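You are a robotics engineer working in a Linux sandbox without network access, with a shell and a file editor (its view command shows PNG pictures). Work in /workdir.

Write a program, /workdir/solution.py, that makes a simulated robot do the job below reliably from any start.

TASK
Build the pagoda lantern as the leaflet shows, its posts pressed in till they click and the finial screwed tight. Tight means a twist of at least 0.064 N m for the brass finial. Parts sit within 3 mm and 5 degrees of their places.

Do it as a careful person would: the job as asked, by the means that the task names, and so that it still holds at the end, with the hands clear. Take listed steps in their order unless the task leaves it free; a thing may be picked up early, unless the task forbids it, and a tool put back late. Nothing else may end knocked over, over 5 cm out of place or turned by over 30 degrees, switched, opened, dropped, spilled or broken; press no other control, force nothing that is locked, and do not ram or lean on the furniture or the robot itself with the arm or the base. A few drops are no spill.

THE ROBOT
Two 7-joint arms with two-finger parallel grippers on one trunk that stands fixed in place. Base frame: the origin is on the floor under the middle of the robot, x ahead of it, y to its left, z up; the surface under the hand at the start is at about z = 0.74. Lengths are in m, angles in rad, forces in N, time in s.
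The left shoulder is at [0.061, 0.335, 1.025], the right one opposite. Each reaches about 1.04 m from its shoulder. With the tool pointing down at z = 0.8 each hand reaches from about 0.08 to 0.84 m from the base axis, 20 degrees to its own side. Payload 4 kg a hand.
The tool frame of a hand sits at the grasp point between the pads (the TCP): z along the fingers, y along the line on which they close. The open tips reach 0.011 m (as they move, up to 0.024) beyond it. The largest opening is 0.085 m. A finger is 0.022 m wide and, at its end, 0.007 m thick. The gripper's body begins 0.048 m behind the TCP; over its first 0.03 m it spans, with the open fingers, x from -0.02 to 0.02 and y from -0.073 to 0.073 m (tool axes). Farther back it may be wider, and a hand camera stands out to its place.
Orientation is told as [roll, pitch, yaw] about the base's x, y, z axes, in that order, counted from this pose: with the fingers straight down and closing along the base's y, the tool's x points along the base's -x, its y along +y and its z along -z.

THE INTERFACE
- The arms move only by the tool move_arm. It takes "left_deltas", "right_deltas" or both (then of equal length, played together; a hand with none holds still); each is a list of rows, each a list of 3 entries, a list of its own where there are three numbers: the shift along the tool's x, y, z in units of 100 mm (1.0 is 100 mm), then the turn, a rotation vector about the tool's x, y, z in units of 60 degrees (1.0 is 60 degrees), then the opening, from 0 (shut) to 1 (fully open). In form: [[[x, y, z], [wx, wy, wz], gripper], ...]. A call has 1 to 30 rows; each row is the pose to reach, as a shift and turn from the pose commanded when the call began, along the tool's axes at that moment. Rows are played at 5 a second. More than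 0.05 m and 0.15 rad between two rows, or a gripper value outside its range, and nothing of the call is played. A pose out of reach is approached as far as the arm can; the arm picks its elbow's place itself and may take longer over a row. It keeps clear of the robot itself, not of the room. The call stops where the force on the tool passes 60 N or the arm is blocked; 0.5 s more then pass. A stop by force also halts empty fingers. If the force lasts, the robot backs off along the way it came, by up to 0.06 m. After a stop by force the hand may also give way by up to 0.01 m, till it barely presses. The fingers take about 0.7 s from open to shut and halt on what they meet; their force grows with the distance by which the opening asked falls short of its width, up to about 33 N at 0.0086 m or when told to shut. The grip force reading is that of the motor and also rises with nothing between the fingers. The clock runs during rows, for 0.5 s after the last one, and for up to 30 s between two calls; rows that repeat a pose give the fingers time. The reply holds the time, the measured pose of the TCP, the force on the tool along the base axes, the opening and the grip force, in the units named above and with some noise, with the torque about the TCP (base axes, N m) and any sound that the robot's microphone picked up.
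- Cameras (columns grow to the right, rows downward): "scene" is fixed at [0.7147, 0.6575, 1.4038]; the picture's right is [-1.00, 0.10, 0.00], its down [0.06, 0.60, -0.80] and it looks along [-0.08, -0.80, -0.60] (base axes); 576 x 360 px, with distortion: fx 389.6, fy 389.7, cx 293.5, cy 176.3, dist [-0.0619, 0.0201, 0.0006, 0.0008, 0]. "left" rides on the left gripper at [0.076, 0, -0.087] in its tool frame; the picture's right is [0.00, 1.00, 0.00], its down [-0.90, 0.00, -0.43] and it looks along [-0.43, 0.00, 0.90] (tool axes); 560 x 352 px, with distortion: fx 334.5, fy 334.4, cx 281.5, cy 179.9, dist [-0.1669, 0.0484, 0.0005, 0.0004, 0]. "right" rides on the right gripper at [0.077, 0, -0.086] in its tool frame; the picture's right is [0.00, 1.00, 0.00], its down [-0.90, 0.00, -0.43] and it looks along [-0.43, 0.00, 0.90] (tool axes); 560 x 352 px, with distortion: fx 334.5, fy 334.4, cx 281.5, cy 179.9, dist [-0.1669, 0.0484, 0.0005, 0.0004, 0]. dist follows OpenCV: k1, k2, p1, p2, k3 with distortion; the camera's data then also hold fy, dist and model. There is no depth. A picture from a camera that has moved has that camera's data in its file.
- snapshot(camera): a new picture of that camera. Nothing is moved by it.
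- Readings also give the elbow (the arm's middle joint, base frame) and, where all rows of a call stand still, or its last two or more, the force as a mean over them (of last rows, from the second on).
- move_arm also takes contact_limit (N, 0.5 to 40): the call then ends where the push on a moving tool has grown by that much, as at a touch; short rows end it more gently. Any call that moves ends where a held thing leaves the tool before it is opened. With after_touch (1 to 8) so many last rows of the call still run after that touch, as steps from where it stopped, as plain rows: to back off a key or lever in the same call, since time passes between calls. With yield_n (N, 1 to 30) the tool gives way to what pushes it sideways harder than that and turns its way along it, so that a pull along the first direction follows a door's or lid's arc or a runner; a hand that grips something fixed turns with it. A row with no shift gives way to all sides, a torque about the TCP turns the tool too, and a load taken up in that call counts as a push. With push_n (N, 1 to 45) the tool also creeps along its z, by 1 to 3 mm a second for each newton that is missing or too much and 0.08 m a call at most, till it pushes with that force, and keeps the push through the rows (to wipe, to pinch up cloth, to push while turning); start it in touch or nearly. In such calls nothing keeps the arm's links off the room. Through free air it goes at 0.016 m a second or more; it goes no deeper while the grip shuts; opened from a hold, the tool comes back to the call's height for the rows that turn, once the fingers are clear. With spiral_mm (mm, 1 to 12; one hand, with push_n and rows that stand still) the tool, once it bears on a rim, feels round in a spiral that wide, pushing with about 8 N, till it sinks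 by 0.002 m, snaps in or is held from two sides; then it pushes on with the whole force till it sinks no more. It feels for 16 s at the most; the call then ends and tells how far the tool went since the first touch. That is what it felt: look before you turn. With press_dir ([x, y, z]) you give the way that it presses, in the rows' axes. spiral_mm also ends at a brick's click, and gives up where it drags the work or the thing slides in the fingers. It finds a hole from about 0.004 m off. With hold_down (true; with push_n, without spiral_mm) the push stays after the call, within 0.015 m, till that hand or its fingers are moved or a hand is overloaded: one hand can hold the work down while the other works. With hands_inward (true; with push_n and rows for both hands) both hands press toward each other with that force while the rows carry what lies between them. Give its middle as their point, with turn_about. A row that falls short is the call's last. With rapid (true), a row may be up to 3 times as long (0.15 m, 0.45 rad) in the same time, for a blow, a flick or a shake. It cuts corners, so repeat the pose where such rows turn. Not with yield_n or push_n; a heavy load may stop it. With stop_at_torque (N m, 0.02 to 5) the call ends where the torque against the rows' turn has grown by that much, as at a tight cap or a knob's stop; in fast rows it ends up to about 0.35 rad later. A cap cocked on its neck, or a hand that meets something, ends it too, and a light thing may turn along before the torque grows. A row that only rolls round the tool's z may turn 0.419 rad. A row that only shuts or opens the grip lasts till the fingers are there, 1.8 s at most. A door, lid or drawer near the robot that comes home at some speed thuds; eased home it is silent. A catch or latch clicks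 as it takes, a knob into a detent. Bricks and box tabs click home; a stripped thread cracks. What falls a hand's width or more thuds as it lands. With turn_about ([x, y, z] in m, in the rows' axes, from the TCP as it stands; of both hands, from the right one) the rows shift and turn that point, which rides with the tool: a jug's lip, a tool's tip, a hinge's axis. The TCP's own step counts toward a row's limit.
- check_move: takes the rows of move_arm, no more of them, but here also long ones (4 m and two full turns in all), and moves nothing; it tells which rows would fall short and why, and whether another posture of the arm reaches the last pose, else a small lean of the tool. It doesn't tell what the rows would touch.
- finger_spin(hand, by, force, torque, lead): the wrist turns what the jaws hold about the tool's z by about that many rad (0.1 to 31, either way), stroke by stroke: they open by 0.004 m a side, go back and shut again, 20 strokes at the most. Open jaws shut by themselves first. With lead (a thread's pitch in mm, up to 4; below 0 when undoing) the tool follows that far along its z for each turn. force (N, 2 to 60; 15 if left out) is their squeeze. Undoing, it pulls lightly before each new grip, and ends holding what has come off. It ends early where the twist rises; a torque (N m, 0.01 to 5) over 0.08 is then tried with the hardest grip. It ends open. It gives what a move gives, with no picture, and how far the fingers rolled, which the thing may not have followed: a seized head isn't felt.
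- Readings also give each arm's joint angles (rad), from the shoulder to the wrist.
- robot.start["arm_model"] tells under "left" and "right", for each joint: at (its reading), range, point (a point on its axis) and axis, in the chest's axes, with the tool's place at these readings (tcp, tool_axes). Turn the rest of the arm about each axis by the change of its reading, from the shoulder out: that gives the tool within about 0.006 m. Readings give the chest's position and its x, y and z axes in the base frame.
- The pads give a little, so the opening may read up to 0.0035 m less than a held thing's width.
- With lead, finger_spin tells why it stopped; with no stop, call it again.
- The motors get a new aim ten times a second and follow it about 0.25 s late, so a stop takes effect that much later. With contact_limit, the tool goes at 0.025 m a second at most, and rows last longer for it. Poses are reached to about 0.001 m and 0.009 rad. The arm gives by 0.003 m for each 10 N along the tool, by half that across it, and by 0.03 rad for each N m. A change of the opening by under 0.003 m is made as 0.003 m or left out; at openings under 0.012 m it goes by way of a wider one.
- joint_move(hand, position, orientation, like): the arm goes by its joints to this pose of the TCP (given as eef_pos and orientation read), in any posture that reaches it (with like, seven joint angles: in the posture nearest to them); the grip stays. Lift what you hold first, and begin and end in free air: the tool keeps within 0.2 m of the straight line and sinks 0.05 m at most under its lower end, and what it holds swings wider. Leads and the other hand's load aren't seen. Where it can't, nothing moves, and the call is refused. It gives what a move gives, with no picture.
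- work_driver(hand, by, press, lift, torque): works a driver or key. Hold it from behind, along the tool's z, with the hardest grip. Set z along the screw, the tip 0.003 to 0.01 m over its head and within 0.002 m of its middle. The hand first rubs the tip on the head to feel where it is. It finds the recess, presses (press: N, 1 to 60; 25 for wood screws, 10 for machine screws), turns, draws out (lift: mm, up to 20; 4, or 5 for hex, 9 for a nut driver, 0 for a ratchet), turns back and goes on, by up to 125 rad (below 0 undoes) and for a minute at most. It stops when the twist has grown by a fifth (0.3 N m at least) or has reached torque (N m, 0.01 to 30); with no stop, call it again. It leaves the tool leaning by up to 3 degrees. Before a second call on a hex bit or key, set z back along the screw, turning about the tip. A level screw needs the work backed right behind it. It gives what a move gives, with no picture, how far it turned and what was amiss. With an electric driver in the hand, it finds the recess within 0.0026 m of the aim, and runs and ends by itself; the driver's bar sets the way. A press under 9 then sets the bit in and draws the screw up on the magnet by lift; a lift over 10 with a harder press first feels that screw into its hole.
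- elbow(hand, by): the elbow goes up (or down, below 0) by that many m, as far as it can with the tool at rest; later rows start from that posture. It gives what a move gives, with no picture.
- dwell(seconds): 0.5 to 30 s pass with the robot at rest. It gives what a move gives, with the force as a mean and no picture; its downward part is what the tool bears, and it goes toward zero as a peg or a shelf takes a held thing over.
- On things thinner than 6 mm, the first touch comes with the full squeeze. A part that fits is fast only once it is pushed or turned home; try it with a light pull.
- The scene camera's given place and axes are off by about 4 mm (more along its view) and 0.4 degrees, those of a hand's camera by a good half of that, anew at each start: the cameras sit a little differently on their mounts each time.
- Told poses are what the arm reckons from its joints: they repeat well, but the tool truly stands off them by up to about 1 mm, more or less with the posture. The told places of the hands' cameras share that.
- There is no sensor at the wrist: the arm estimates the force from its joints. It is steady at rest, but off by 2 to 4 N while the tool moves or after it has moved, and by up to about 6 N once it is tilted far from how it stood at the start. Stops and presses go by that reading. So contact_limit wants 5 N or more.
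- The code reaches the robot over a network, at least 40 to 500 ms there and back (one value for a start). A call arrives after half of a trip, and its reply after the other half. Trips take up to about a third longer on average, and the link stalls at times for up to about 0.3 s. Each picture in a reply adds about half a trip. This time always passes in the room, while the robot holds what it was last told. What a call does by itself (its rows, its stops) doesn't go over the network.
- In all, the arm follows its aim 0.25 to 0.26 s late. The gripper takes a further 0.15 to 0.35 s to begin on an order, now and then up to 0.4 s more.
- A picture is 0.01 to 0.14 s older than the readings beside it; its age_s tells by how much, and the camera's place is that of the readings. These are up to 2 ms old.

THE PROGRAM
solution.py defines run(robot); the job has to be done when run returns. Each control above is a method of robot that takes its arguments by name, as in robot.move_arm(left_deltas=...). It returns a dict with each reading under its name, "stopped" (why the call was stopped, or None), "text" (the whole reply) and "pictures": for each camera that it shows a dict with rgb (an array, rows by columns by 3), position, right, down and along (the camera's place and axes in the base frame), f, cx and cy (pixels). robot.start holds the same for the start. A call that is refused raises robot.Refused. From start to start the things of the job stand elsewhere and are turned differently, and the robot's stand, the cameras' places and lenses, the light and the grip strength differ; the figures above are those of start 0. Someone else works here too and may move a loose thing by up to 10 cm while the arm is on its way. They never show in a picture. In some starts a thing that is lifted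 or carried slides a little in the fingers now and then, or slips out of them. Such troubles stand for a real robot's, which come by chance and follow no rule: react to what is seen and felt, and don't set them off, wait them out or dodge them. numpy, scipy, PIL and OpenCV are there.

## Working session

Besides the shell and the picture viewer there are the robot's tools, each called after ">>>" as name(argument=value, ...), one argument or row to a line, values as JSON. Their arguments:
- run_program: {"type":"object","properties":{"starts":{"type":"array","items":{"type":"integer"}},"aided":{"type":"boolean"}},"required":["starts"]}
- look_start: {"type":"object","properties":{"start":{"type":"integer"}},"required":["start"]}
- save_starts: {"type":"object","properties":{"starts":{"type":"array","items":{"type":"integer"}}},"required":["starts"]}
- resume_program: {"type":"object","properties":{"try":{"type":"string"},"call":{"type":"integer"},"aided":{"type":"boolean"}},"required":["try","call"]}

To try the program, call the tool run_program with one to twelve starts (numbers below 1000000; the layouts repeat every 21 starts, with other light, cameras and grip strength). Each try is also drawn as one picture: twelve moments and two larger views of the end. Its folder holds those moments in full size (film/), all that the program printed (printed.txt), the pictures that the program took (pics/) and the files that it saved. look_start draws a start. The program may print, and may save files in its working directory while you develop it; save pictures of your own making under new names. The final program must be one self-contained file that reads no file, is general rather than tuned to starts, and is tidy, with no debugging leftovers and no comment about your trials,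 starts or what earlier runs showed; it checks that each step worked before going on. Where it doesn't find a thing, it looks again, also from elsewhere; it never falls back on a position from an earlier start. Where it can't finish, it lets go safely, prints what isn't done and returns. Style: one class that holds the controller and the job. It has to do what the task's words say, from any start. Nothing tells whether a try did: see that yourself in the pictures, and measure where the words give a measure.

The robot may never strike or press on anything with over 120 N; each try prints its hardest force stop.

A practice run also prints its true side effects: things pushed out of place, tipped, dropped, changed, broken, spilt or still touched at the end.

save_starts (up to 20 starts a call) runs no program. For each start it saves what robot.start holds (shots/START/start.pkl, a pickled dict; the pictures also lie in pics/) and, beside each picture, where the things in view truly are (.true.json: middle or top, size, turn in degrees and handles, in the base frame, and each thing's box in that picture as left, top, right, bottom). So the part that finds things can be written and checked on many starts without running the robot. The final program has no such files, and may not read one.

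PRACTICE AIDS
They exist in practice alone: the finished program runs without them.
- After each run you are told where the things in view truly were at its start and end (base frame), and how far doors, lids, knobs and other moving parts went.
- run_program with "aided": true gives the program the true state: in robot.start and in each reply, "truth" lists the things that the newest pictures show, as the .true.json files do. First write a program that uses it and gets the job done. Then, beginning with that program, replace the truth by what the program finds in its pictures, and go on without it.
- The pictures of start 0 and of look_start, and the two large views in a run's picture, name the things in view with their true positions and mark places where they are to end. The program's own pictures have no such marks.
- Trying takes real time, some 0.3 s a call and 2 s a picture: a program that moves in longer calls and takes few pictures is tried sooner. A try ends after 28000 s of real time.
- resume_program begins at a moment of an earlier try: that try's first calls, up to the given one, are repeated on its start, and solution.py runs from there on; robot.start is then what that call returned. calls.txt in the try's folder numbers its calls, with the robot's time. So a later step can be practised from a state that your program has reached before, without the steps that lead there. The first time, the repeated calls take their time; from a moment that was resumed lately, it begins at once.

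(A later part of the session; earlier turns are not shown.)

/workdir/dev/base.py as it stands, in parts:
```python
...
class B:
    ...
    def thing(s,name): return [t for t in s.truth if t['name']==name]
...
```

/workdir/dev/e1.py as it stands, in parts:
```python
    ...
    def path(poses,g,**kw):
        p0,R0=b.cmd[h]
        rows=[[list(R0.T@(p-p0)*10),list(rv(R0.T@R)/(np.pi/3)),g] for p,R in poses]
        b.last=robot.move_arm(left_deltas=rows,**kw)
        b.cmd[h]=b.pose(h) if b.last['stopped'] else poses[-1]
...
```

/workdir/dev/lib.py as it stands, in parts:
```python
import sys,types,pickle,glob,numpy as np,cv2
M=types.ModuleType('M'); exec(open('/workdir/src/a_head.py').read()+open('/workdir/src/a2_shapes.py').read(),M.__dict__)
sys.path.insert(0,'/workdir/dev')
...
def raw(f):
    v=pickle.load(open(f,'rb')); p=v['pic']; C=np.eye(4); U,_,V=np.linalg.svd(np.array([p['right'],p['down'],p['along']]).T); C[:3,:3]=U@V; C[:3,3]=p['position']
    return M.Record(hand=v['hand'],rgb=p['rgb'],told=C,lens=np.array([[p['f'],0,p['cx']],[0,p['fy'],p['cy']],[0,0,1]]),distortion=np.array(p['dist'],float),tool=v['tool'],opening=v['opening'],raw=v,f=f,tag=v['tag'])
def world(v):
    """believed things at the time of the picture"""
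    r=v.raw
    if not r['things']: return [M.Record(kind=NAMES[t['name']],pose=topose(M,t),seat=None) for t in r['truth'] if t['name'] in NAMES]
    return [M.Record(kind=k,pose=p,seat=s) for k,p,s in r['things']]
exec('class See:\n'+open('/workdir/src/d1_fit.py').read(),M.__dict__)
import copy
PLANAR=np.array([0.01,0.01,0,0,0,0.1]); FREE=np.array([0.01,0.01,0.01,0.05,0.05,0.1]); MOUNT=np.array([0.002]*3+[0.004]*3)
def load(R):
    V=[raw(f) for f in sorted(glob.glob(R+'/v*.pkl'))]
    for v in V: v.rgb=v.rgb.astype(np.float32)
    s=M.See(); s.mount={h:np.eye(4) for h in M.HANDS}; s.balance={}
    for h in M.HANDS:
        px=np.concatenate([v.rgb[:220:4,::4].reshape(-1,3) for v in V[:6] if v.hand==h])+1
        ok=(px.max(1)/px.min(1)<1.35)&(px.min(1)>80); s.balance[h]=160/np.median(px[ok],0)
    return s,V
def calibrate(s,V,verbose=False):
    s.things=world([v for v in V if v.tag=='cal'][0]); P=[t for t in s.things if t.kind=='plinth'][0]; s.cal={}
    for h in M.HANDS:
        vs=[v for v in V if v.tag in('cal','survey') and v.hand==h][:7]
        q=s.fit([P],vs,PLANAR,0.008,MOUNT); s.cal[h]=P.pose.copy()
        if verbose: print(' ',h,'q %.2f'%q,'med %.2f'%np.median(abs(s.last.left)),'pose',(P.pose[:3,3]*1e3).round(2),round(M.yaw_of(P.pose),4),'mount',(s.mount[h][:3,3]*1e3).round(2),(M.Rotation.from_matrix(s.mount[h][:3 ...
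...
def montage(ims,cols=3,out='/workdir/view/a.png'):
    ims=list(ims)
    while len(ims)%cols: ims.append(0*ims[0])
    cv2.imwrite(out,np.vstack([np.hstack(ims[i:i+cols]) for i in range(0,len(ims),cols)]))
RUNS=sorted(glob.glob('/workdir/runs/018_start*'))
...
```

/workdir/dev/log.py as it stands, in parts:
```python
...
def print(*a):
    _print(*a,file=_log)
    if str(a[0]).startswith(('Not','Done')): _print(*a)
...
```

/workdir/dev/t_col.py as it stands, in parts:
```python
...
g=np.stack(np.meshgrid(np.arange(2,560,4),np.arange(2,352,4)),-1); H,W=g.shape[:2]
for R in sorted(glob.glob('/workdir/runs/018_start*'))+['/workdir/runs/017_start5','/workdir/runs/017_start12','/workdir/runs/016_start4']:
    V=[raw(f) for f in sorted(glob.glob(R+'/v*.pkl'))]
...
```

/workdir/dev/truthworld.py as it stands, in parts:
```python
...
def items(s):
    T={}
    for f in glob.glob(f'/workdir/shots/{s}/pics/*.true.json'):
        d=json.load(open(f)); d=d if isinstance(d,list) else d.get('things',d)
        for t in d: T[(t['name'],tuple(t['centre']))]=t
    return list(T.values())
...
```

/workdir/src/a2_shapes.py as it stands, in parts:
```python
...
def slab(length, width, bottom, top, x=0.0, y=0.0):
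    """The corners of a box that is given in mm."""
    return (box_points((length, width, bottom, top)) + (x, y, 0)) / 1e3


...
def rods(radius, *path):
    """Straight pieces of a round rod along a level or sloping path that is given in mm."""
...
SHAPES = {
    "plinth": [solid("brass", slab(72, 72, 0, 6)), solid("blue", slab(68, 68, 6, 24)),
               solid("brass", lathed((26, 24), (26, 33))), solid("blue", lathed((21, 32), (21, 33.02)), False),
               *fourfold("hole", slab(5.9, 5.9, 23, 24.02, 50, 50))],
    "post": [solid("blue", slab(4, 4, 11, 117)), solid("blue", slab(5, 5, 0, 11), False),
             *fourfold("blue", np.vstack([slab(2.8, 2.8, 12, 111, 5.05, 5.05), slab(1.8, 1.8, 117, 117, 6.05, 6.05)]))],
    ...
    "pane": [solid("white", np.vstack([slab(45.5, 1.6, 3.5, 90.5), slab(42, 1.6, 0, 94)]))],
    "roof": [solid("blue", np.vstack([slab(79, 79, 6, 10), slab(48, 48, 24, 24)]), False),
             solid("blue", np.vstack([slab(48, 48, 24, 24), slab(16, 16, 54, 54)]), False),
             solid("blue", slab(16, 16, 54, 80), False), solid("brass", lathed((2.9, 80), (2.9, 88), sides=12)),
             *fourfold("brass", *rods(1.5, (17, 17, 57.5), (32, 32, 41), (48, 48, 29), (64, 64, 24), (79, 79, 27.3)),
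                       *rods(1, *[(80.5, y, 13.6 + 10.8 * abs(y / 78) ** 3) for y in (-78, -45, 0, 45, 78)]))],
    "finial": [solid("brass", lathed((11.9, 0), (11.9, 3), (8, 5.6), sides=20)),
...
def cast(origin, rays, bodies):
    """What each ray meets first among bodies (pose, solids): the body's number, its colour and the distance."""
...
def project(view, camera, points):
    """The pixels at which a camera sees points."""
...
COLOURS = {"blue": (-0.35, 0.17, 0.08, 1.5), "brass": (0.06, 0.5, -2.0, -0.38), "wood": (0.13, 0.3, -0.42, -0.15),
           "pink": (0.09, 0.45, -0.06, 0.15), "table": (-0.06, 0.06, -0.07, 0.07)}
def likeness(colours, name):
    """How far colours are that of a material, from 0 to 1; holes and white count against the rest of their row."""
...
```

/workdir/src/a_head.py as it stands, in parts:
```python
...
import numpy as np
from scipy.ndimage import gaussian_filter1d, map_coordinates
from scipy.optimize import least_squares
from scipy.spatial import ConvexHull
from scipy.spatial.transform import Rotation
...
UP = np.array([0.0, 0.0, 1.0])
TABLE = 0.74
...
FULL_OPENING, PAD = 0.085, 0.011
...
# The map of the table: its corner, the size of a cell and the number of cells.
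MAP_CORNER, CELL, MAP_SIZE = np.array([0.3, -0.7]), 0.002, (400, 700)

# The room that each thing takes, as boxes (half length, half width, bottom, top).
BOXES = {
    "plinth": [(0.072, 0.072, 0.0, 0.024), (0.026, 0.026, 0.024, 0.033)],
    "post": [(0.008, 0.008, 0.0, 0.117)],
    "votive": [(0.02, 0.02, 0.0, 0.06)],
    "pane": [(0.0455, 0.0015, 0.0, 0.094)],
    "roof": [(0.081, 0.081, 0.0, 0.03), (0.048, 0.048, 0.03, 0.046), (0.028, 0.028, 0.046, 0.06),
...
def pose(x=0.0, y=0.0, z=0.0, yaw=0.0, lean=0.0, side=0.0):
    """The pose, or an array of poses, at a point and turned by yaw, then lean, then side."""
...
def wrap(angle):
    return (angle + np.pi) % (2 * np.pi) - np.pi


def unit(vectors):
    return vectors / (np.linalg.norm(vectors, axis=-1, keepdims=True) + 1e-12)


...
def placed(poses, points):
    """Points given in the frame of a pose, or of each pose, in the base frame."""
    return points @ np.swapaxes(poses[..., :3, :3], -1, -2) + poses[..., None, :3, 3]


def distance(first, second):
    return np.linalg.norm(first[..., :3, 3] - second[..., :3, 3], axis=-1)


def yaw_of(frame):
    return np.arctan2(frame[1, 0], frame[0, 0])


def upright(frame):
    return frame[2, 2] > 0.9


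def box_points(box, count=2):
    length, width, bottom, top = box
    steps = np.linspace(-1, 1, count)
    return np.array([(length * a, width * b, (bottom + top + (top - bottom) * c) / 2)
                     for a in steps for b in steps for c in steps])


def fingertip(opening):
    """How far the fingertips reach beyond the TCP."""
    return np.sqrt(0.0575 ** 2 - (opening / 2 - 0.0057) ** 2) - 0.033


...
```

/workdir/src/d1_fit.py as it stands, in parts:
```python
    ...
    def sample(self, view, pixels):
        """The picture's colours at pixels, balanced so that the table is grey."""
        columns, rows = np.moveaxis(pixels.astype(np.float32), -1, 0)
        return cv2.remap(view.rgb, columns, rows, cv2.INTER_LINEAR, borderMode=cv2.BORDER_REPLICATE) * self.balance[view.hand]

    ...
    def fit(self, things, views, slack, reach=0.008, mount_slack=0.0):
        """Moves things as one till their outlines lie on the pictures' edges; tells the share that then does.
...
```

View /workdir/view/a.png

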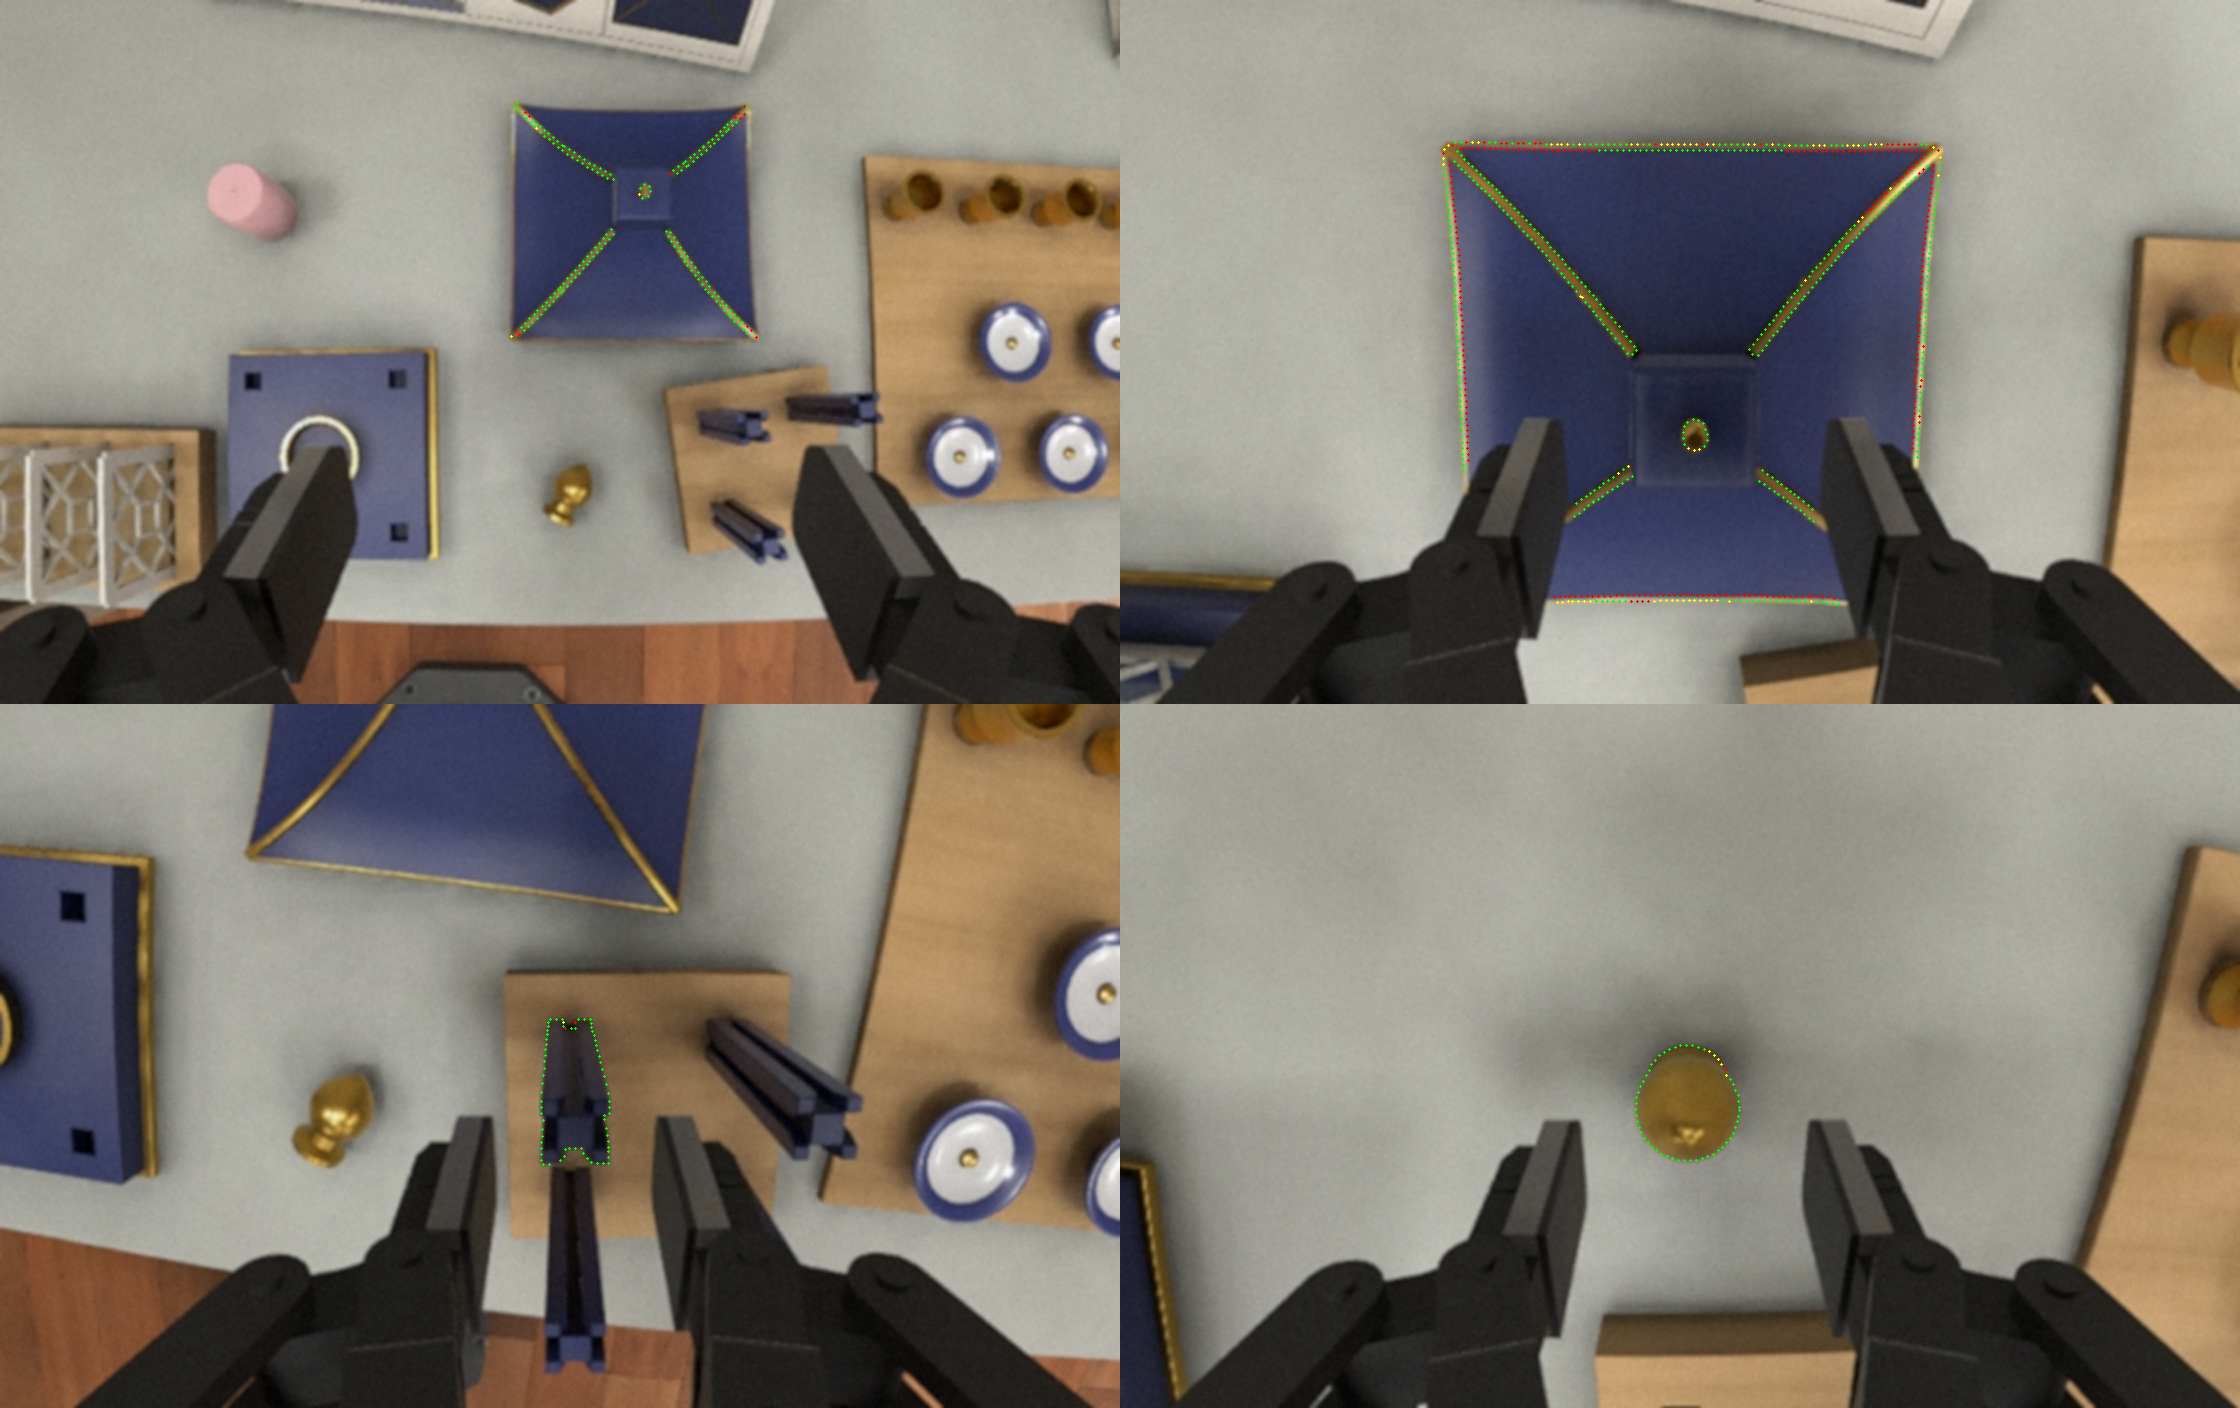

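```bash
cd /workdir; export OMP_NUM_THREADS=1 OPENBLAS_NUM_THREADS=1; python3 - <<'EOF'
import re
s=open('src/a2_shapes.py').read()
s=s.replace('''(79, 79, 27.3)),
                       *rods(1, *[(80.5, y, 13.6 + 10.8 * abs(y / 78) ** 3) for y in (-78, -45, 0, 45, 78)]))],''','''(78, 78, 27)))],''')
s=s.replace("slab(79, 79, 6, 10), slab(48, 48, 24, 24)","slab(80, 80, 6, 14), slab(48, 48, 24, 24)")
open('src/a2_shapes.py','w').write(s)
import glob,json,pickle,collections,numpy as np
D=collections.defaultdict(list)
for f in glob.glob('shots/*/pics/*.true.json')+glob.glob('shots/*/*.true.json'):
    j=json.load(open(f)); j=j if isinstance(j,list) else j.get('things',j)
    for t in j:
        c=t.get('centre') or t.get('middle') or t.get('top'); D[t['name']].append(list(c)+list(t.get('size',[0,0,0])))
for k,v in D.items():
    v=np.array(v); print(k,len(v),v[:,:3].min(0),v[:,:3].max(0),v[0,3:])
EOF
grep -n "SLID\|left the tool\|NOT THERE\|shifted\|thud" runs/018_start*/log.txt | cut -c1-170 | sed 's/runs.018_//; s/log.txt://'
```

```text
lantern plinth 60 [ 0.59  -0.106  0.756] [0.765 0.21  0.756] [0.144 0.144 0.033]
fretwork pane 240 [0.569 0.02  0.793] [0.689 0.408 0.793] [0.091 0.003 0.094]
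pink votive 60 [ 0.569 -0.103  0.77 ] [0.874 0.334 0.77 ] [0.04 0.04 0.06]
pagoda roof 60 [ 0.713 -0.302  0.784] [ 0.836 -0.008  0.784] [0.16  0.16  0.089]
grooved post 240 [ 0.538 -0.381  0.808] [ 0.695 -0.05   0.808] [0.016 0.016 0.117]
brass finial 60 [ 0.515 -0.285  0.754] [0.817 0.242 0.754] [0.027 0.027 0.04 ]
pane block 51 [0.572 0.095 0.753] [0.645 0.327 0.753] [0.19  0.11  0.026]
post block 60 [ 0.569 -0.348  0.751] [ 0.661 -0.083  0.751] [0.11  0.11  0.022]
drip pan 126 [ 0.61  -0.575  0.765] [ 0.738 -0.288  0.765] [0.056 0.053 0.01 ]
start0/53:  inhand above pane [ 0.8  0.5 -3.9] tilt 0 SLID
start0/54:  inhand lined pane [ 0.9  0.5 -4.5] tilt 0 SLID
start0/71:  inhand gripped finial [-0.2 -0.1 -0.8] tilt 85 SLID
start1/4:  inhand gripped finial [ 1.1 -0.7  0.4] tilt 85 SLID
start1/6:  inhand lined finial [-0.   1.   0.7] tilt 85 SLID
start1/80:  shifted finial [ 0.0049 -0.0008  0.0008]
start1/81:  inhand gripped finial [-0.5 -0.   0.1] tilt 83 SLID
start1/83:  inhand lined finial [-0.4 -0.1  0.9] tilt 3 SLID
start10/4:  inhand gripped finial [-1.3 -0.3 -0.2] tilt 85 SLID
start10/6:  83.1 call move_arm ['stopped in row 7 (left hand): the held thing left the tool; the commanded pose is now the measured one']
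start10/49:  NOT THERE votive [0.746 0.145 0.77 ] [([0.723, 0.076, 0.77], 0)]
start11/69:  NOT THERE roof [ 0.815 -0.126  0.784] [([0.832, -0.073, 0.784], 0)]
start11/77:  inhand gripped finial [1.3 0.2 0.3] tilt 85 SLID
start11/79:  inhand lined finial [-1.2  1.6  1.2] tilt 85 SLID
start11/82:  shifted finial [ 0.0014 -0.003   0.0011]
start11/83:  inhand gripped finial [ 1.  -1.  -0.4] tilt 83 SLID
start11/85:  inhand lined finial [ 0.1  2.  -0.8] tilt 3 SLID
start11/88:  shifted finial [-0.0005  0.0021 -0.001 ]
start2/4:  inhand gripped finial [-0.1  0.1 -0.1] tilt 85 SLID
start2/6:  inhand lined finial [-0.1  0.5 -0.6] tilt 85 SLID
start2/50:  shifted plinth [-0.001 -0.002  0.   ]
start2/79:  shifted finial [ 0.0048 -0.0019  0.0001]
start2/80:  inhand gripped finial [ 1.7  0.1 -0.4] tilt 83 SLID
start2/82:  inhand lined finial [ 1.5  0.1 -0.2] tilt 83 SLID
start2/85:  inhand gripped finial [ 0.4 -0.6  0.4] tilt 84 SLID
start3/4:  inhand gripped finial [-1.2 -0.6 -1. ] tilt 85 SLID
start3/27:  inhand above post [-0.6 -0.3 -9.9] tilt 0 SLID
start3/28:  inhand lined post [ -1.2  -0.2 -10.2] tilt 0 SLID
start3/36:  shifted post [-0.001  0.002  0.   ]
start3/70:  inhand above pane [-0.2  0.7 -3.8] tilt 0 SLID
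start3/71:  inhand lined pane [-0.2  1.  -4. ] tilt 0 SLID
start3/78:  NOT THERE roof [ 0.784 -0.181  0.784] [([0.765, -0.11, 0.784], 0)]
start3/88: 544.2 call move_arm ['heard: thud', 'stopped in row 11 (left hand): the held thing left the tool; the commanded pose is now the measured one']
start3/90:  inhand gripped finial [ 0.6  1.4 -2.2] tilt 97 SLID
start3/92:  inhand lined finial [ 0.1 -0.2 -2.4] tilt 97 SLID
start3/95:  shifted finial [-0.0028  0.0045 -0.002 ]
start3/96:  inhand gripped finial [-0.   0.  -1.6] tilt 83 SLID
start3/98:  inhand lined finial [-0.9  2.4  1.3] tilt 12 SLID
start3/101:  shifted finial [-0.0044  0.0033 -0.0011]
start3/104: 640.2 call move_arm ['heard: thud', 'stopped in row 9 (right hand): the held thing left the tool; the commanded pose is now the measured one'
start6/4:  inhand gripped finial [ 0.1  0.1 -0. ] tilt 85 SLID
start6/19:  shifted plinth [0.002 0.    0.   ]
start7/4:  inhand gripped finial [-0.1 -0.6  0.1] tilt 85 SLID
start7/6:  inhand lined finial [0.1 0.2 0.3] tilt 85 SLID
start7/43:  shifted plinth [ 0.002 -0.001  0.   ]
start7/76:  shifted finial [-0.0041  0.0033  0.0009]
start7/77:  inhand gripped finial [ 0.1  0.1 -0.5] tilt 83 SLID
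start7/79:  inhand lined finial [ 0.2 -1.3  0.5] tilt 3 SLID
start8/6:  inhand gripped finial [ 0.2 -0.1  0.3] tilt 85 SLID
start8/63:  inhand lined votive [-0.   0.3 -2.8] tilt 0 SLID
start8/82:  inhand above pane [ 0.6  0.9 -6.2] tilt 1 SLID
start8/83:  inhand lined pane [ 0.7  0.2 -6.6] tilt 1 SLID
start9/18:  shifted plinth [-0.001 -0.002  0.   ]
start9/80:  inhand gripped finial [-0.4  0.3 -0.8] tilt 86 SLID
start9/82:  inhand lined finial [ 0.5  0.1 -1.7] tilt 85 SLID
start9/85:  shifted finial [-0.0069  0.0004 -0.001 ]
start9/86:  inhand gripped finial [ 0.3 -0.1 -0.5] tilt 85 SLID
start9/88:  inhand lined finial [ 1.3 -0.2 -1. ] tilt 3 SLID
```

```bash
cd /workdir; export OMP_NUM_THREADS=1 OPENBLAS_NUM_THREADS=1
cat > src/d2_find.py <<'EOF'

    # ---------------------------------------------------------------- finding the things

    def group(self, thing):
        return [thing] + [other for other in self.things if other.holder is thing]

    def put(self, thing, where):
        motion = where @ np.linalg.inv(thing.pose)
        for member in self.group(thing):
            member.pose = motion @ member.pose

    def evidence(self, views, colour, height):
        """For each picture, how far the map's cells at a height look like a material, and which it shows."""
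        likes, shown = [], []
        for view in views:
            camera = self.camera(view)
            pixels = project(view, camera, MAP_POINTS[::2, ::2] + height * UP)
            fingers = project(view, camera, placed(view.tool, np.array([[PAD, 0, fingertip(view.opening)]])))[0, 1]
            likes.append(likeness(cv2.blur(self.sample(view, pixels), (1, 1)), colour))
            shown.append(((pixels > 0) & (pixels < (view.rgb.shape[1] - 1, fingers - 2))).all(-1))
        return np.array(likes) * shown, np.array(shown)

    def matches(self, thing, stance, views, count):
        """The places, with their scores, at which the pictures have the colours of a thing in that stance."""
        size = 2 * int(1.45 * np.max(BOXES[thing.kind]) / CELL / 2 + 4) + 1
        x, y = (np.indices((size, size)) - size // 2) * 2 * CELL
        rays = unit(np.stack([x, y, 0 * x + TABLE - 20], -1)).reshape(-1, 3)
        bodies = [(stance @ np.linalg.inv(thing.pose) @ member.pose, SHAPES[member.kind])
                  for member in self.group(thing) if member.kind != "pane"]
        owner, colour, depth = (hits.reshape(size, size) for hits in cast(20 * UP, rays, bodies))
        height = 20 - np.minimum(depth, 20)
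        patches = [(colour == name) & (height // 0.012 == level) for name in COLOURS
                   for level in np.unique(height[colour == name] // 0.012)]
        layers = [(patch / np.sqrt(patch.sum()), patch) for patch in patches]
        total = sum(weights.sum() for weights, _ in layers)
        rim = binary_dilation(owner >= 0, iterations=3) & ~binary_dilation(owner >= 0)
        layers.append((-0.7 * total * rim / rim.sum(), max(patches, key=np.sum)))
        yaws = np.arange(0, 2 * np.pi / (WAYS_ROUND[thing.kind] if upright(stance) else 1), 3 / size)
        scores = np.zeros((len(yaws), *MAP_POINTS[::2, ::2, 0].shape), np.float32)
        for weights, patch in layers:
            likes, shown = self.evidence(views, colour[patch][0], height[patch].mean())
            mean = (likes.sum(0) / (shown.sum(0) + 0.1)).astype(np.float32)
            for score, yaw in zip(scores, yaws):
                turn = cv2.getRotationMatrix2D((size // 2, size // 2), np.degrees(yaw), 1)
                score += cv2.filter2D(mean, -1, cv2.warpAffine(weights / total, turn, (size, size)))
        found = []
        for _ in range(count):
            way, row, column = np.unravel_index(scores.argmax(), scores.shape)
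            found.append((scores.max(), pose(*MAP_POINTS[2 * row, 2 * column, :2], 0.0, yaws[way]) @ stance))
            near = np.hypot(*np.ogrid[-row:scores.shape[1] - row, -column:scores.shape[2] - column][:2]) < size / 4
            scores[np.ix_(abs(wrap(yaws - yaws[way])) < 1.6)[0][:, None], near[None].nonzero()[1], near[None].nonzero()[2]] = -1
        return found
EOF
python3 - <<'EOF'
import sys; sys.path.insert(0,'dev')
from lib import *
for R in RUNS[:3]:
    V=[raw(f) for f in sorted(glob.glob(R+'/v*.pkl'))]
    for h in M.HANDS:
        X=np.array([np.linalg.inv(v.tool)@v.told for v in V if v.hand==h]); 
        print(h,(X[:,:3,3].mean(0)*1e3).round(2),(X[:,:3,3].std(0)*1e3).round(2),(np.ptp(X[:,:3,3],axis=0)*1e3).round(2),(M.Rotation.from_matrix(np.linalg.inv(X[0,:3,:3])@X[:,:3,:3]).as_rotvec().std(0)*1e3).round(2))
p=V[5].raw['pic']; print({k:v for k,v in p.items() if k!='rgb'})
EOF
```

```text
left [ 75.23  -0.34 -86.99] [0.2  0.39 0.24] [0.77 1.48 0.95] [0.65 0.94 0.63]
right [ 77.31   0.12 -86.18] [0.23 0.18 0.23] [0.83 0.74 1.01] [0.77 0.76 0.64]
left [ 75.85   0.47 -86.94] [0.35 0.3  0.29] [1.64 1.29 1.66] [0.88 1.08 0.82]
right [ 75.51  -0.02 -86.96] [0.16 0.29 0.26] [0.58 1.3  1.25] [0.84 0.64 0.79]
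left [ 75.23   0.13 -87.23] [0.23 0.32 0.3 ] [0.91 1.17 1.2 ] [0.75 0.75 0.7 ]
right [ 75.82  -0.05 -86.84] [0.23 0.24 0.16] [1.11 0.91 0.58] [0.73 0.72 0.61]
{'position': array([ 0.5653, -0.0595,  1.1929]), 'right': array([-0.0025, -1.    , -0.0014]), 'down': array([-0.9982,  0.0026, -0.0588]), 'along': array([ 0.0588,  0.0012, -0.9982]), 'f': 334.5, 'cx': 281.5, 'cy': 179.9, 'fy': 334.4, 'dist': array([-0.1669,  0.0484,  0.0005,  0.0004,  0.    ]), 'model': 'radial', 'age_s': 0.036}
```

```bash
cd /workdir; export OMP_NUM_THREADS=1 OPENBLAS_NUM_THREADS=1; cat > src/d2_find.py <<'EOF'

    # ---------------------------------------------------------------- finding the things

    def group(self, thing):
        return [thing] + [other for other in self.things if other.holder is thing]

    def put(self, thing, where):
        motion = where @ np.linalg.inv(thing.pose)
        for member in self.group(thing):
            member.pose = motion @ member.pose

    def evidence(self, views, colour, height):
        """For each picture, how far every other cell of the map looks like a material, and which it shows."""
        likes, shown = [], []
        for view in views:
            camera = self.camera(view)
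            pixels = project(view, camera, MAP_POINTS + height * UP)
            fingers = project(view, camera, placed(view.tool, np.array([[PAD, 0, fingertip(view.opening)]])))
            likes.append(likeness(self.sample(view, pixels), colour))
            shown.append(((pixels > 0) & (pixels < (view.rgb.shape[1] - 1, fingers[0, 1] - 2))).all(-1))
        return np.array(likes) * shown, np.array(shown)

    def matches(self, thing, stance, views):
        """The places at which the pictures have the colours of a thing in that stance, with their scores."""
        half = int(np.linalg.norm(placed(stance, box_points(BOXES[thing.kind][0]))[:, :2], axis=1).max() / 2 / CELL) + 4
        x, y = np.mgrid[-half:half + 1, -half:half + 1] * 2 * CELL
        bodies = [(stance @ np.linalg.inv(thing.pose) @ member.pose, SHAPES[member.kind])
                  for member in self.group(thing) if member.kind != "pane"]
        rays = unit(np.stack([x, y, 0 * x + TABLE - 20], -1)).reshape(-1, 3)
        owner, colour, depth = (hits.reshape(x.shape) for hits in cast(20 * UP, rays, bodies))
        height = 20 - np.minimum(depth, 20)
        patches = [(colour == name) & (height // 0.012 == level) for name in COLOURS
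                   for level in np.unique(height[colour == name] // 0.012)]
        total = sum(np.sqrt(patch.sum()) for patch in patches)
        rim = binary_dilation(owner >= 0, iterations=3) & ~binary_dilation(owner >= 0)
        layers = [(patch, patch / np.sqrt(patch.sum()) / total) for patch in patches]
        layers.append((max(patches, key=np.sum), -0.7 * rim / rim.sum()))
        yaws = np.arange(64) * np.pi / 32
        scores = np.zeros((len(yaws), *MAP_POINTS.shape[:2]), np.float32)
        for patch, weights in layers:
            likes, shown = self.evidence(views, colour[patch][0], height[patch].mean())
            mean = (likes.sum(0) / (shown.sum(0) + 0.1)).astype(np.float32)
            for score, yaw in zip(scores, yaws):
                turn = cv2.getRotationMatrix2D((half, half), np.degrees(yaw), 1)
                score += cv2.filter2D(mean, -1, cv2.warpAffine(weights, turn, x.shape))
        peaks = (scores > 0.25) & (scores == maximum_filter(scores, (25, 9, 9), mode="wrap"))
        return [(scores[way, row, column], pose(*MAP_POINTS[row, column, :2], 0.0, yaws[way]) @ stance)
                for way, row, column in np.argwhere(peaks)]
EOF
python3 - <<'EOF'
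s=open('src/a_head.py').read()
s=s.replace("from scipy.ndimage import gaussian_filter1d, map_coordinates\nfrom scipy.optimize import least_squares\n","from scipy.ndimage import binary_dilation, gaussian_filter1d, maximum_filter\n")
s=s.replace("MAP_CORNER, CELL, MAP_SIZE = np.array([0.3, -0.7]), 0.002, (400, 700)\n","MAP_CORNER, CELL, MAP_SIZE = np.array([0.3, -0.7]), 0.002, (400, 700)\nMAP_POINTS = np.dstack([MAP_CORNER + CELL * np.moveaxis(np.indices(MAP_SIZE), 0, -1), np.zeros(MAP_SIZE)])[::2, ::2]\n")
open('src/a_head.py','w').write(s)
s=open('dev/lib.py').read()
s=s.replace("open('/workdir/src/d1_fit.py').read()","open('/workdir/src/d1_fit.py').read()+open('/workdir/src/d2_find.py').read()").replace("seat=None","holder=None").replace("seat=s)","holder=None)").replace("def load(R):\n    V=[raw(f) for f in sorted(glob.glob(R+'/v*.pkl'))]","def load(R,n=None):\n    V=[raw(f) for f in sorted(glob.glob(R+'/v*.pkl'))[:n]]")
open('dev/lib.py','w').write(s)
EOF
cat > dev/t_find.py <<'EOF'
from lib import *
import time
pose=M.pose; T=M.TABLE
ST={'finial':[pose(z=T+0.0138,lean=-1.47)@pose(z=-0.02),pose(z=T)]}
for R in (RUNS+['/workdir/runs/017_start5','/workdir/runs/017_start12'])[int(sys.argv[1])::2]:
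    s,V=load(R,14); calibrate(s,V); W=s.things; print(R[-8:])
    for t in W:
        if t.kind in('post','pane'): t.holder=[b for b in W if b.kind==t.kind+' block'][0]
    for t in W:
        if t.holder is not None: continue
        true=t.pose.copy(); t0=time.time()
        C=sorted([m for st in ST.get(t.kind,[pose(z=T)]) for m in s.matches(t,st,V[:6])],key=lambda m:-m[0]); t1=time.time()-t0; out=[]; seen=[]
        for sc,p in C:
            if len(out)>=(4 if t.kind=='finial' else 2): break
            if t.kind!='finial' and any(M.distance(p,o)<0.02 for o in seen): continue
            seen.append(p); s.put(t,p); q=s.fit(s.group(t),V[:6],PLANAR*[1,1,1,1,1,2],0.008)
            c=np.array([[0,0,.02]]); out.append('%.2f q%.2f d%.0f>%.1f%s'%(sc,q,1e3*np.linalg.norm(M.placed(p,c)-M.placed(true,c)),1e3*np.linalg.norm(M.placed(t.pose,c)-M.placed(true,c)),' ax%.2f'%(t.pose[:3,2]@true[:3,2]) if t.kind=='finial' else ''))
        s.put(t,true); print('  %-10s %.1fs/%.1fs n%d'%(t.kind,t1,time.time()-t0,len(C)),' | '.join(out),flush=True)
EOF
(timeout 560 python3 dev/t_find.py 0 > /tmp/g1.txt 2>&1 &  timeout 560 python3 dev/t_find.py 1 > /tmp/g2.txt 2>&1; wait); cat /tmp/g1.txt /tmp/g2.txt
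```

```text
8_start0
  plinth     1.7s/2.8s n8 0.66 q0.89 d2>0.5 | 0.44 q0.18 d255>254.4
  votive     0.6s/0.8s n4 0.76 q0.86 d1>1.0
  roof       3.8s/4.7s n8 0.72 q0.91 d1>0.4 | 0.57 q0.04 d250>251.9
  finial     2.1s/2.6s n53 0.74 q0.25 d350>355.6 ax0.09 | 0.74 q0.25 d350>355.6 ax0.09 | 0.74 q0.25 d350>355.6 ax0.09 | 0.74 q0.25 d350>355.6 ax0.09
  pane block 0.8s/2.1s n42 0.55 q0.07 d615>617.6 | 0.53 q0.83 d1>0.7
  post block 1.2s/3.9s n62 0.66 q0.88 d1>1.1 | 0.37 q0.15 d427>434.6
_start10
  plinth     1.7s/2.8s n12 0.65 q0.88 d2>0.6 | 0.46 q0.26 d221>222.9
  votive     0.7s/0.9s n4 0.80 q0.88 d2>1.3
  roof       3.8s/4.6s n16 0.75 q0.79 d2>1.0 | 0.57 q0.04 d217>215.5
  finial     1.7s/2.2s n42 0.72 q0.21 d450>446.6 ax0.09 | 0.72 q0.21 d450>446.6 ax0.09 | 0.72 q0.21 d450>446.6 ax0.09 | 0.72 q0.21 d450>446.6 ax0.09
  post block 1.2s/3.2s n47 0.67 q0.87 d4>0.7 | 0.37 q0.05 d213>218.1
  pane block 0.8s/1.8s n38 0.56 q0.08 d615>613.2 | 0.52 q0.05 d611>613.9
8_start2
  plinth     1.7s/2.7s n8 0.66 q0.89 d1>0.4 | 0.45 q0.18 d259>259.7
  votive     0.6s/0.8s n4 0.78 q0.81 d4>0.2
  roof       3.9s/4.7s n8 0.71 q0.93 d3>1.0 | 0.57 q0.04 d260>258.5
  finial     1.8s/2.4s n61 0.74 q0.32 d401>406.3 ax0.09 | 0.74 q0.32 d401>406.3 ax0.09 | 0.74 q0.32 d401>406.3 ax0.09 | 0.74 q0.32 d401>406.3 ax0.09
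  pane block 1.0s/2.3s n38 0.57 q0.07 d621>623.9 | 0.54 q0.88 d4>0.7
  post block 1.2s/3.7s n52 0.66 q0.92 d3>0.5 | 0.37 q0.12 d323>321.8
8_start6
  plinth     1.7s/3.3s n8 0.66 q0.87 d2>1.1 | 0.47 q0.16 d265>265.3
  votive     0.7s/0.9s n4 0.77 q0.90 d1>0.8
  roof       4.2s/5.1s n12 0.72 q0.85 d2>0.2 | 0.57 q0.04 d252>251.0
  finial     1.8s/2.1s n78 0.86 q0.34 d805>807.7 ax0.80 | 0.85 q0.16 d793>794.3 ax0.09 | 0.85 q0.16 d793>794.3 ax0.09 | 0.85 q0.16 d793>794.3 ax0.09
  pane block 0.8s/2.3s n32 0.53 q0.08 d614>611.5 | 0.52 q0.08 d759>757.1
  post block 1.3s/3.4s n54 0.67 q0.88 d1>0.7 | 0.32 q0.07 d361>358.5
8_start8
  plinth     1.8s/3.0s n12 0.67 q0.93 d2>0.4 | 0.47 q0.25 d209>212.0
  votive     0.7s/0.9s n4 0.76 q0.90 d1>1.2
  roof       3.8s/4.9s n16 0.74 q0.91 d0>0.5 | 0.58 q0.04 d197>197.0
  finial     2.0s/2.5s n38 0.73 q0.30 d338>344.9 ax0.09 | 0.73 q0.30 d338>344.9 ax0.09 | 0.73 q0.30 d338>344.9 ax0.09 | 0.73 q0.30 d338>344.9 ax0.09
  post block 1.2s/3.0s n48 0.65 q0.86 d2>0.2 | 0.38 q0.04 d185>185.6
  pane block 0.8s/2.0s n38 0.55 q0.10 d628>629.4 | 0.51 q0.08 d676>678.1
7_start5
  plinth     1.8s/2.9s n8 0.66 q0.93 d3>0.4 | 0.45 q0.21 d242>245.9
  votive     0.7s/0.8s n4 0.80 q0.85 d3>0.5
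  roof       4.8s/6.0s n8 0.72 q0.83 d2>1.1 | 0.58 q0.05 d247>246.2
  finial     2.2s/3.2s n55 0.77 q0.22 d231>236.7 ax0.09 | 0.77 q0.22 d231>236.7 ax0.09 | 0.77 q0.22 d231>236.7 ax0.09 | 0.77 q0.22 d231>236.7 ax0.09
  pane block 1.0s/2.8s n50 0.57 q0.05 d627>630.5 | 0.50 q0.86 d2>1.0
  post block 1.6s/4.4s n53 0.67 q0.81 d2>0.6 | 0.31 q0.02 d256>249.1
8_start1
  plinth     2.0s/3.3s n8 0.65 q0.89 d2>0.2 | 0.45 q0.25 d268>271.3
  votive     0.6s/0.8s n4 0.78 q0.90 d2>0.9
  roof       3.8s/4.7s n12 0.73 q0.91 d1>0.6 | 0.56 q0.04 d253>254.4
  finial     1.8s/2.3s n46 0.72 q0.27 d578>584.7 ax0.09 | 0.72 q0.27 d578>584.7 ax0.09 | 0.72 q0.27 d578>584.7 ax0.09 | 0.72 q0.27 d578>584.7 ax0.09
  pane block 0.8s/2.0s n34 0.57 q0.08 d633>630.5 | 0.51 q0.07 d623>617.2
  post block 1.5s/3.0s n49 0.68 q0.89 d4>0.3 | 0.32 q0.07 d427>431.7
_start11
  plinth     1.7s/2.8s n8 0.68 q0.88 d1>0.9 | 0.46 q0.15 d227>233.7
  votive     0.8s/1.1s n4 0.71 q0.82 d1>0.7
  roof       3.9s/4.7s n8 0.72 q0.91 d2>0.9 | 0.57 q0.03 d222>222.7
  finial     1.7s/2.2s n59 0.76 q0.19 d718>715.4 ax-0.36 | 0.75 q0.35 d599>606.4 ax-0.29 | 0.74 q0.27 d539>546.2 ax-0.53 | 0.74 q0.28 d658>667.5 ax-0.37
  pane block 0.8s/2.1s n42 0.58 q0.05 d604>605.4 | 0.52 q0.88 d3>0.6
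  post block 1.2s/2.5s n52 0.74 q0.81 d4>1.2 | 0.33 q0.08 d385>387.9
8_start3
  plinth     1.7s/2.8s n16 0.66 q0.88 d2>0.7 | 0.47 q0.10 d262>263.2
  votive     0.8s/1.0s n4 0.71 q0.84 d4>0.7
  roof       4.7s/5.7s n16 0.72 q0.91 d1>0.4 | 0.57 q0.04 d251>250.6
  finial     1.8s/2.3s n40 0.73 q0.25 d375>379.2 ax0.09 | 0.73 q0.25 d375>379.2 ax0.09 | 0.73 q0.25 d375>379.2 ax0.09 | 0.73 q0.25 d375>379.2 ax0.09
  post block 1.2s/2.6s n56 0.70 q0.88 d0>0.5 | 0.35 q0.06 d367>371.5
  pane block 0.8s/1.8s n34 0.55 q0.09 d599>597.3 | 0.50 q0.08 d744>747.6
8_start7
  plinth     1.7s/2.8s n12 0.67 q0.96 d1>0.2 | 0.49 q0.14 d218>213.7
  votive     0.7s/0.9s n4 0.67 q0.87 d1>1.3
  roof       4.2s/5.1s n16 0.73 q0.84 d1>0.4 | 0.58 q0.04 d211>211.8
  finial     1.8s/2.1s n68 0.88 q0.34 d918>922.9 ax-0.97 | 0.82 q0.39 d911>922.3 ax0.09 | 0.82 q0.39 d911>922.3 ax0.09 | 0.82 q0.39 d911>922.3 ax0.09
  post block 1.8s/3.7s n39 0.67 q0.88 d3>1.2 | 0.30 q0.05 d166>160.6
  pane block 1.0s/2.4s n38 0.56 q0.07 d605>606.0 | 0.51 q0.08 d751>752.8
8_start9
  plinth     2.1s/3.7s n16 0.63 q0.87 d2>1.1 | 0.48 q0.19 d251>254.5
  votive     0.7s/0.9s n4 0.81 q0.82 d1>1.5
  roof       4.8s/5.9s n12 0.72 q0.89 d2>1.6 | 0.56 q0.04 d240>236.7
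  finial     1.7s/2.0s n64 0.87 q0.34 d820>822.9 ax0.68 | 0.85 q0.41 d812>814.4 ax-0.68 | 0.81 q0.16 d808>807.7 ax0.09 | 0.81 q0.16 d808>807.7 ax0.09
  pane block 0.8s/2.1s n38 0.54 q0.08 d626>630.6 | 0.51 q0.09 d764>767.7
  post block 1.5s/3.9s n46 0.67 q0.79 d4>1.7 | 0.34 q0.05 d188>186.6
_start12
  plinth     1.9s/3.0s n8 0.65 q0.91 d3>0.4 | 0.45 q0.13 d266>267.8
  votive     0.7s/0.9s n4 0.79 q0.81 d1>1.3
  roof       4.7s/5.7s n8 0.72 q0.89 d1>1.4 | 0.57 q0.03 d262>261.1
  finial     2.1s/2.6s n58 0.77 q0.21 d292>291.9 ax-0.88 | 0.74 q0.35 d3>9.0 ax-0.91 | 0.74 q0.28 d200>207.9 ax-0.89 | 0.74 q0.34 d244>252.8 ax-0.77
  pane block 1.0s/2.2s n32 0.57 q0.06 d618>618.2 | 0.51 q0.10 d760>758.7
  post block 1.3s/3.2s n52 0.71 q0.84 d2>1.3 | 0.34 q0.05 d247>244.4
```

```bash
cd /workdir; export OMP_NUM_THREADS=1 OPENBLAS_NUM_THREADS=1; python3 - <<'EOF'
s=open('src/d2_find.py').read()
s=s.replace('''        layers = [(patch, patch / np.sqrt(patch.sum()) / total) for patch in patches]
        layers.append((max(patches, key=np.sum), -0.7 * rim / rim.sum()))
''','''        layers = [(colour[patch][0], height[patch].mean(), patch / np.sqrt(patch.sum()) / total)
                  for patch in sorted(patches, key=np.sum)]
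        layers += [(*layers[-1][:2], -0.5 * rim / rim.sum()), ("table", TABLE, 0.4 * rim / rim.sum())]
''').replace('''        for patch, weights in layers:
            likes, shown = self.evidence(views, colour[patch][0], height[patch].mean())
            mean = (likes.sum(0) / (shown.sum(0) + 0.1))''','''        for name, level, weights in layers:
            likes, shown = self.evidence(views, name, level)
            mean = (likes.sum(0) / (shown.sum(0) + 0.3))''').replace("scores > 0.25","scores > 0.45")
open('src/d2_find.py','w').write(s)
s=open('dev/t_find.py').read()
a=s.index("        for sc,p in C:"); 
s=s[:a]+'''        best=0; n=0
        for sc,p in C:
            if M.upright(p) and any(M.distance(p,o)<0.012 for o in seen): continue
            if M.upright(p): seen.append(p)
            n+=1; s.put(t,p); q=s.fit(s.group(t),V[:6],PLANAR*[1,1,1,1,1,2],0.008); c=np.array([[0,0,.02]])
            if q>0.65 or n>25: break
            best=max(best,q)
        print(' %s #%d/%d s%.2f q%.2f(%.2f) %.1f%s;'%(t.kind,n,len(C),sc,q,best,1e3*np.linalg.norm(M.placed(t.pose,c)-M.placed(true,c)),' ax%.2f'%(t.pose[:3,2]@true[:3,2]) if t.kind=='finial' else ''),end='',flush=True); s.put(t,true)
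    print()
'''
s=s.replace("print(R[-8:])","print(R[-8:],end='')").replace("if t.holder is not None: continue","if t.holder is not None or t.kind in('roof','votive'): continue")
open('dev/t_find.py','w').write(s)
EOF
(timeout 560 python3 dev/t_find.py 0 > /tmp/g1.txt 2>&1 &  timeout 560 python3 dev/t_find.py 1 > /tmp/g2.txt 2>&1; wait); cat /tmp/g1.txt /tmp/g2.txt
```

```text
8_start0 plinth #1/8 s0.95 q0.89(0.00) 0.5; finial #1/36 s0.90 q0.91(0.00) 0.5 ax1.00; pane block #1/42 s0.78 q0.83(0.00) 0.7; post block #1/28 s0.87 q0.88(0.00) 1.1;
_start10 plinth #1/16 s0.94 q0.88(0.00) 0.6; finial #2/34 s0.88 q0.87(0.32) 1.0 ax1.00; post block #1/35 s0.89 q0.87(0.00) 0.7; pane block #1/32 s0.75 q0.85(0.00) 1.4;
8_start2 plinth #1/8 s0.95 q0.89(0.00) 0.4; finial #1/40 s0.97 q0.97(0.00) 0.8 ax1.00; pane block #1/34 s0.77 q0.88(0.00) 0.7; post block #1/36 s0.89 q0.92(0.00) 0.5;
8_start6 plinth #1/8 s0.97 q0.87(0.00) 1.1; finial #26/66 s0.55 q0.33(0.47) 895.3 ax0.97; pane block #18/36 s0.46 q0.11(0.34) 88.0; post block #1/44 s0.88 q0.88(0.00) 0.7;
8_start8 plinth #1/12 s0.97 q0.93(0.00) 0.4; finial #2/33 s0.95 q0.97(0.36) 0.6 ax1.00; post block #1/28 s0.83 q0.86(0.00) 0.2; pane block #2/36 s0.72 q0.88(0.08) 1.1;
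7_start5 plinth #1/8 s0.96 q0.93(0.00) 0.4; finial #4/46 s0.82 q0.87(0.42) 0.9 ax1.00; pane block #2/36 s0.75 q0.86(0.07) 1.0; post block #1/36 s0.90 q0.81(0.00) 0.6;
8_start1 plinth #1/8 s0.95 q0.89(0.00) 0.2; finial #2/47 s0.92 q0.96(0.33) 0.3 ax1.00; pane block #13/26 s0.46 q0.10(0.21) 718.0; post block #1/30 s0.89 q0.89(0.00) 0.6;
_start11 plinth #1/8 s0.97 q0.88(0.00) 0.9; finial #1/46 s0.96 q0.92(0.00) 0.5 ax1.00; pane block #2/40 s0.74 q0.88(0.06) 0.6; post block #1/35 s0.96 q0.81(0.00) 1.2;
8_start3 plinth #1/16 s0.96 q0.88(0.00) 0.7; finial #1/45 s0.97 q0.90(0.00) 0.8 ax1.00; post block #1/40 s0.88 q0.88(0.00) 0.5; pane block #1/34 s0.76 q0.82(0.00) 0.9;
8_start7 plinth #1/12 s0.96 q0.96(0.00) 0.2; finial #1/54 s0.97 q0.96(0.00) 0.5 ax1.00; post block #1/34 s0.83 q0.88(0.00) 1.2; pane block #18/36 s0.46 q0.10(0.38) 696.9;
8_start9 plinth #1/8 s0.82 q0.87(0.00) 1.1; finial #3/55 s0.94 q0.93(0.34) 1.1 ax1.00; pane block #3/38 s0.69 q0.85(0.07) 0.7; post block #1/31 s0.87 q0.86(0.00) 1.1;
_start12 plinth #1/8 s0.94 q0.91(0.00) 0.4; finial #2/46 s0.97 q0.80(0.35) 0.9 ax1.00; pane block #17/34 s0.48 q0.07(0.30) 767.9; post block #1/36 s0.95 q0.84(0.00) 1.3;
```

```bash
cd /workdir; export OMP_NUM_THREADS=1 OPENBLAS_NUM_THREADS=1; cat > /tmp/t.py <<'EOF'
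import sys; sys.path.insert(0,'/workdir/dev')
from lib import *
pose=M.pose; T=M.TABLE
ims=[]
for R,k in (('018_start6','pane block'),('018_start7','pane block'),('018_start1','pane block'),('018_start6','finial')):
    s,V=load('/workdir/runs/'+R,14); calibrate(s,V); W=s.things
    for t in W:
        if t.kind in('post','pane'): t.holder=[b for b in W if b.kind==t.kind+' block'][0]
    t=[t for t in W if t.kind==k][0]; true=t.pose.copy()
    C=sorted(s.matches(t,pose(z=T) if k!='finial' else pose(z=T+0.0138,lean=-1.47)@pose(z=-0.02),V[:6]),key=lambda m:-m[0])
    print(R,k,true[:3,3],M.yaw_of(true),[(i,round(float(sc),2),round(M.distance(p,true)*1e3),round(M.yaw_of(p),2)) for i,(sc,p) in enumerate(C) if M.distance(p,true)<0.06], s.fit(s.group(t),V[:6],PLANAR,0.008))
    l,sh=s.evidence(V[:6],'wood' if k!='finial' else 'brass',T+0.026 if k!='finial' else T+0.02); ims.append(cv2.resize((l.sum(0)/(sh.sum(0)+.3)*255).astype(np.uint8)[::-1,::-1],None,fx=2,fy=2))
montage(ims,2)
EOF
python3 /tmp/t.py
```

```text
018_start6 pane block [0.59  0.327 0.74 ] 0.01745329251994332 [(2, 0.7, 15, np.float64(0.0)), (3, 0.7, 15, np.float64(3.14)), (30, 0.48, 59, np.float64(1.57)), (31, 0.48, 59, np.float64(-1.57))] 0.8530092592592593
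018_start7 pane block [0.603 0.274 0.74 ] -0.13962634015954634 [(4, 0.69, 10, np.float64(-0.1)), (5, 0.69, 10, np.float64(3.04)), (32, 0.48, 49, np.float64(1.37)), (33, 0.48, 49, np.float64(-1.77))] 0.8334985133795837
018_start1 pane block [0.572 0.243 0.74 ] 0.03490658503988664 [(10, 0.59, 22, np.float64(0.0)), (11, 0.59, 22, np.float64(3.14))] 0.8958333333333334
018_start6 finial [0.50414867 0.21470958 0.75225689] -0.9948376736367679 [] 0.8918918918918919
```

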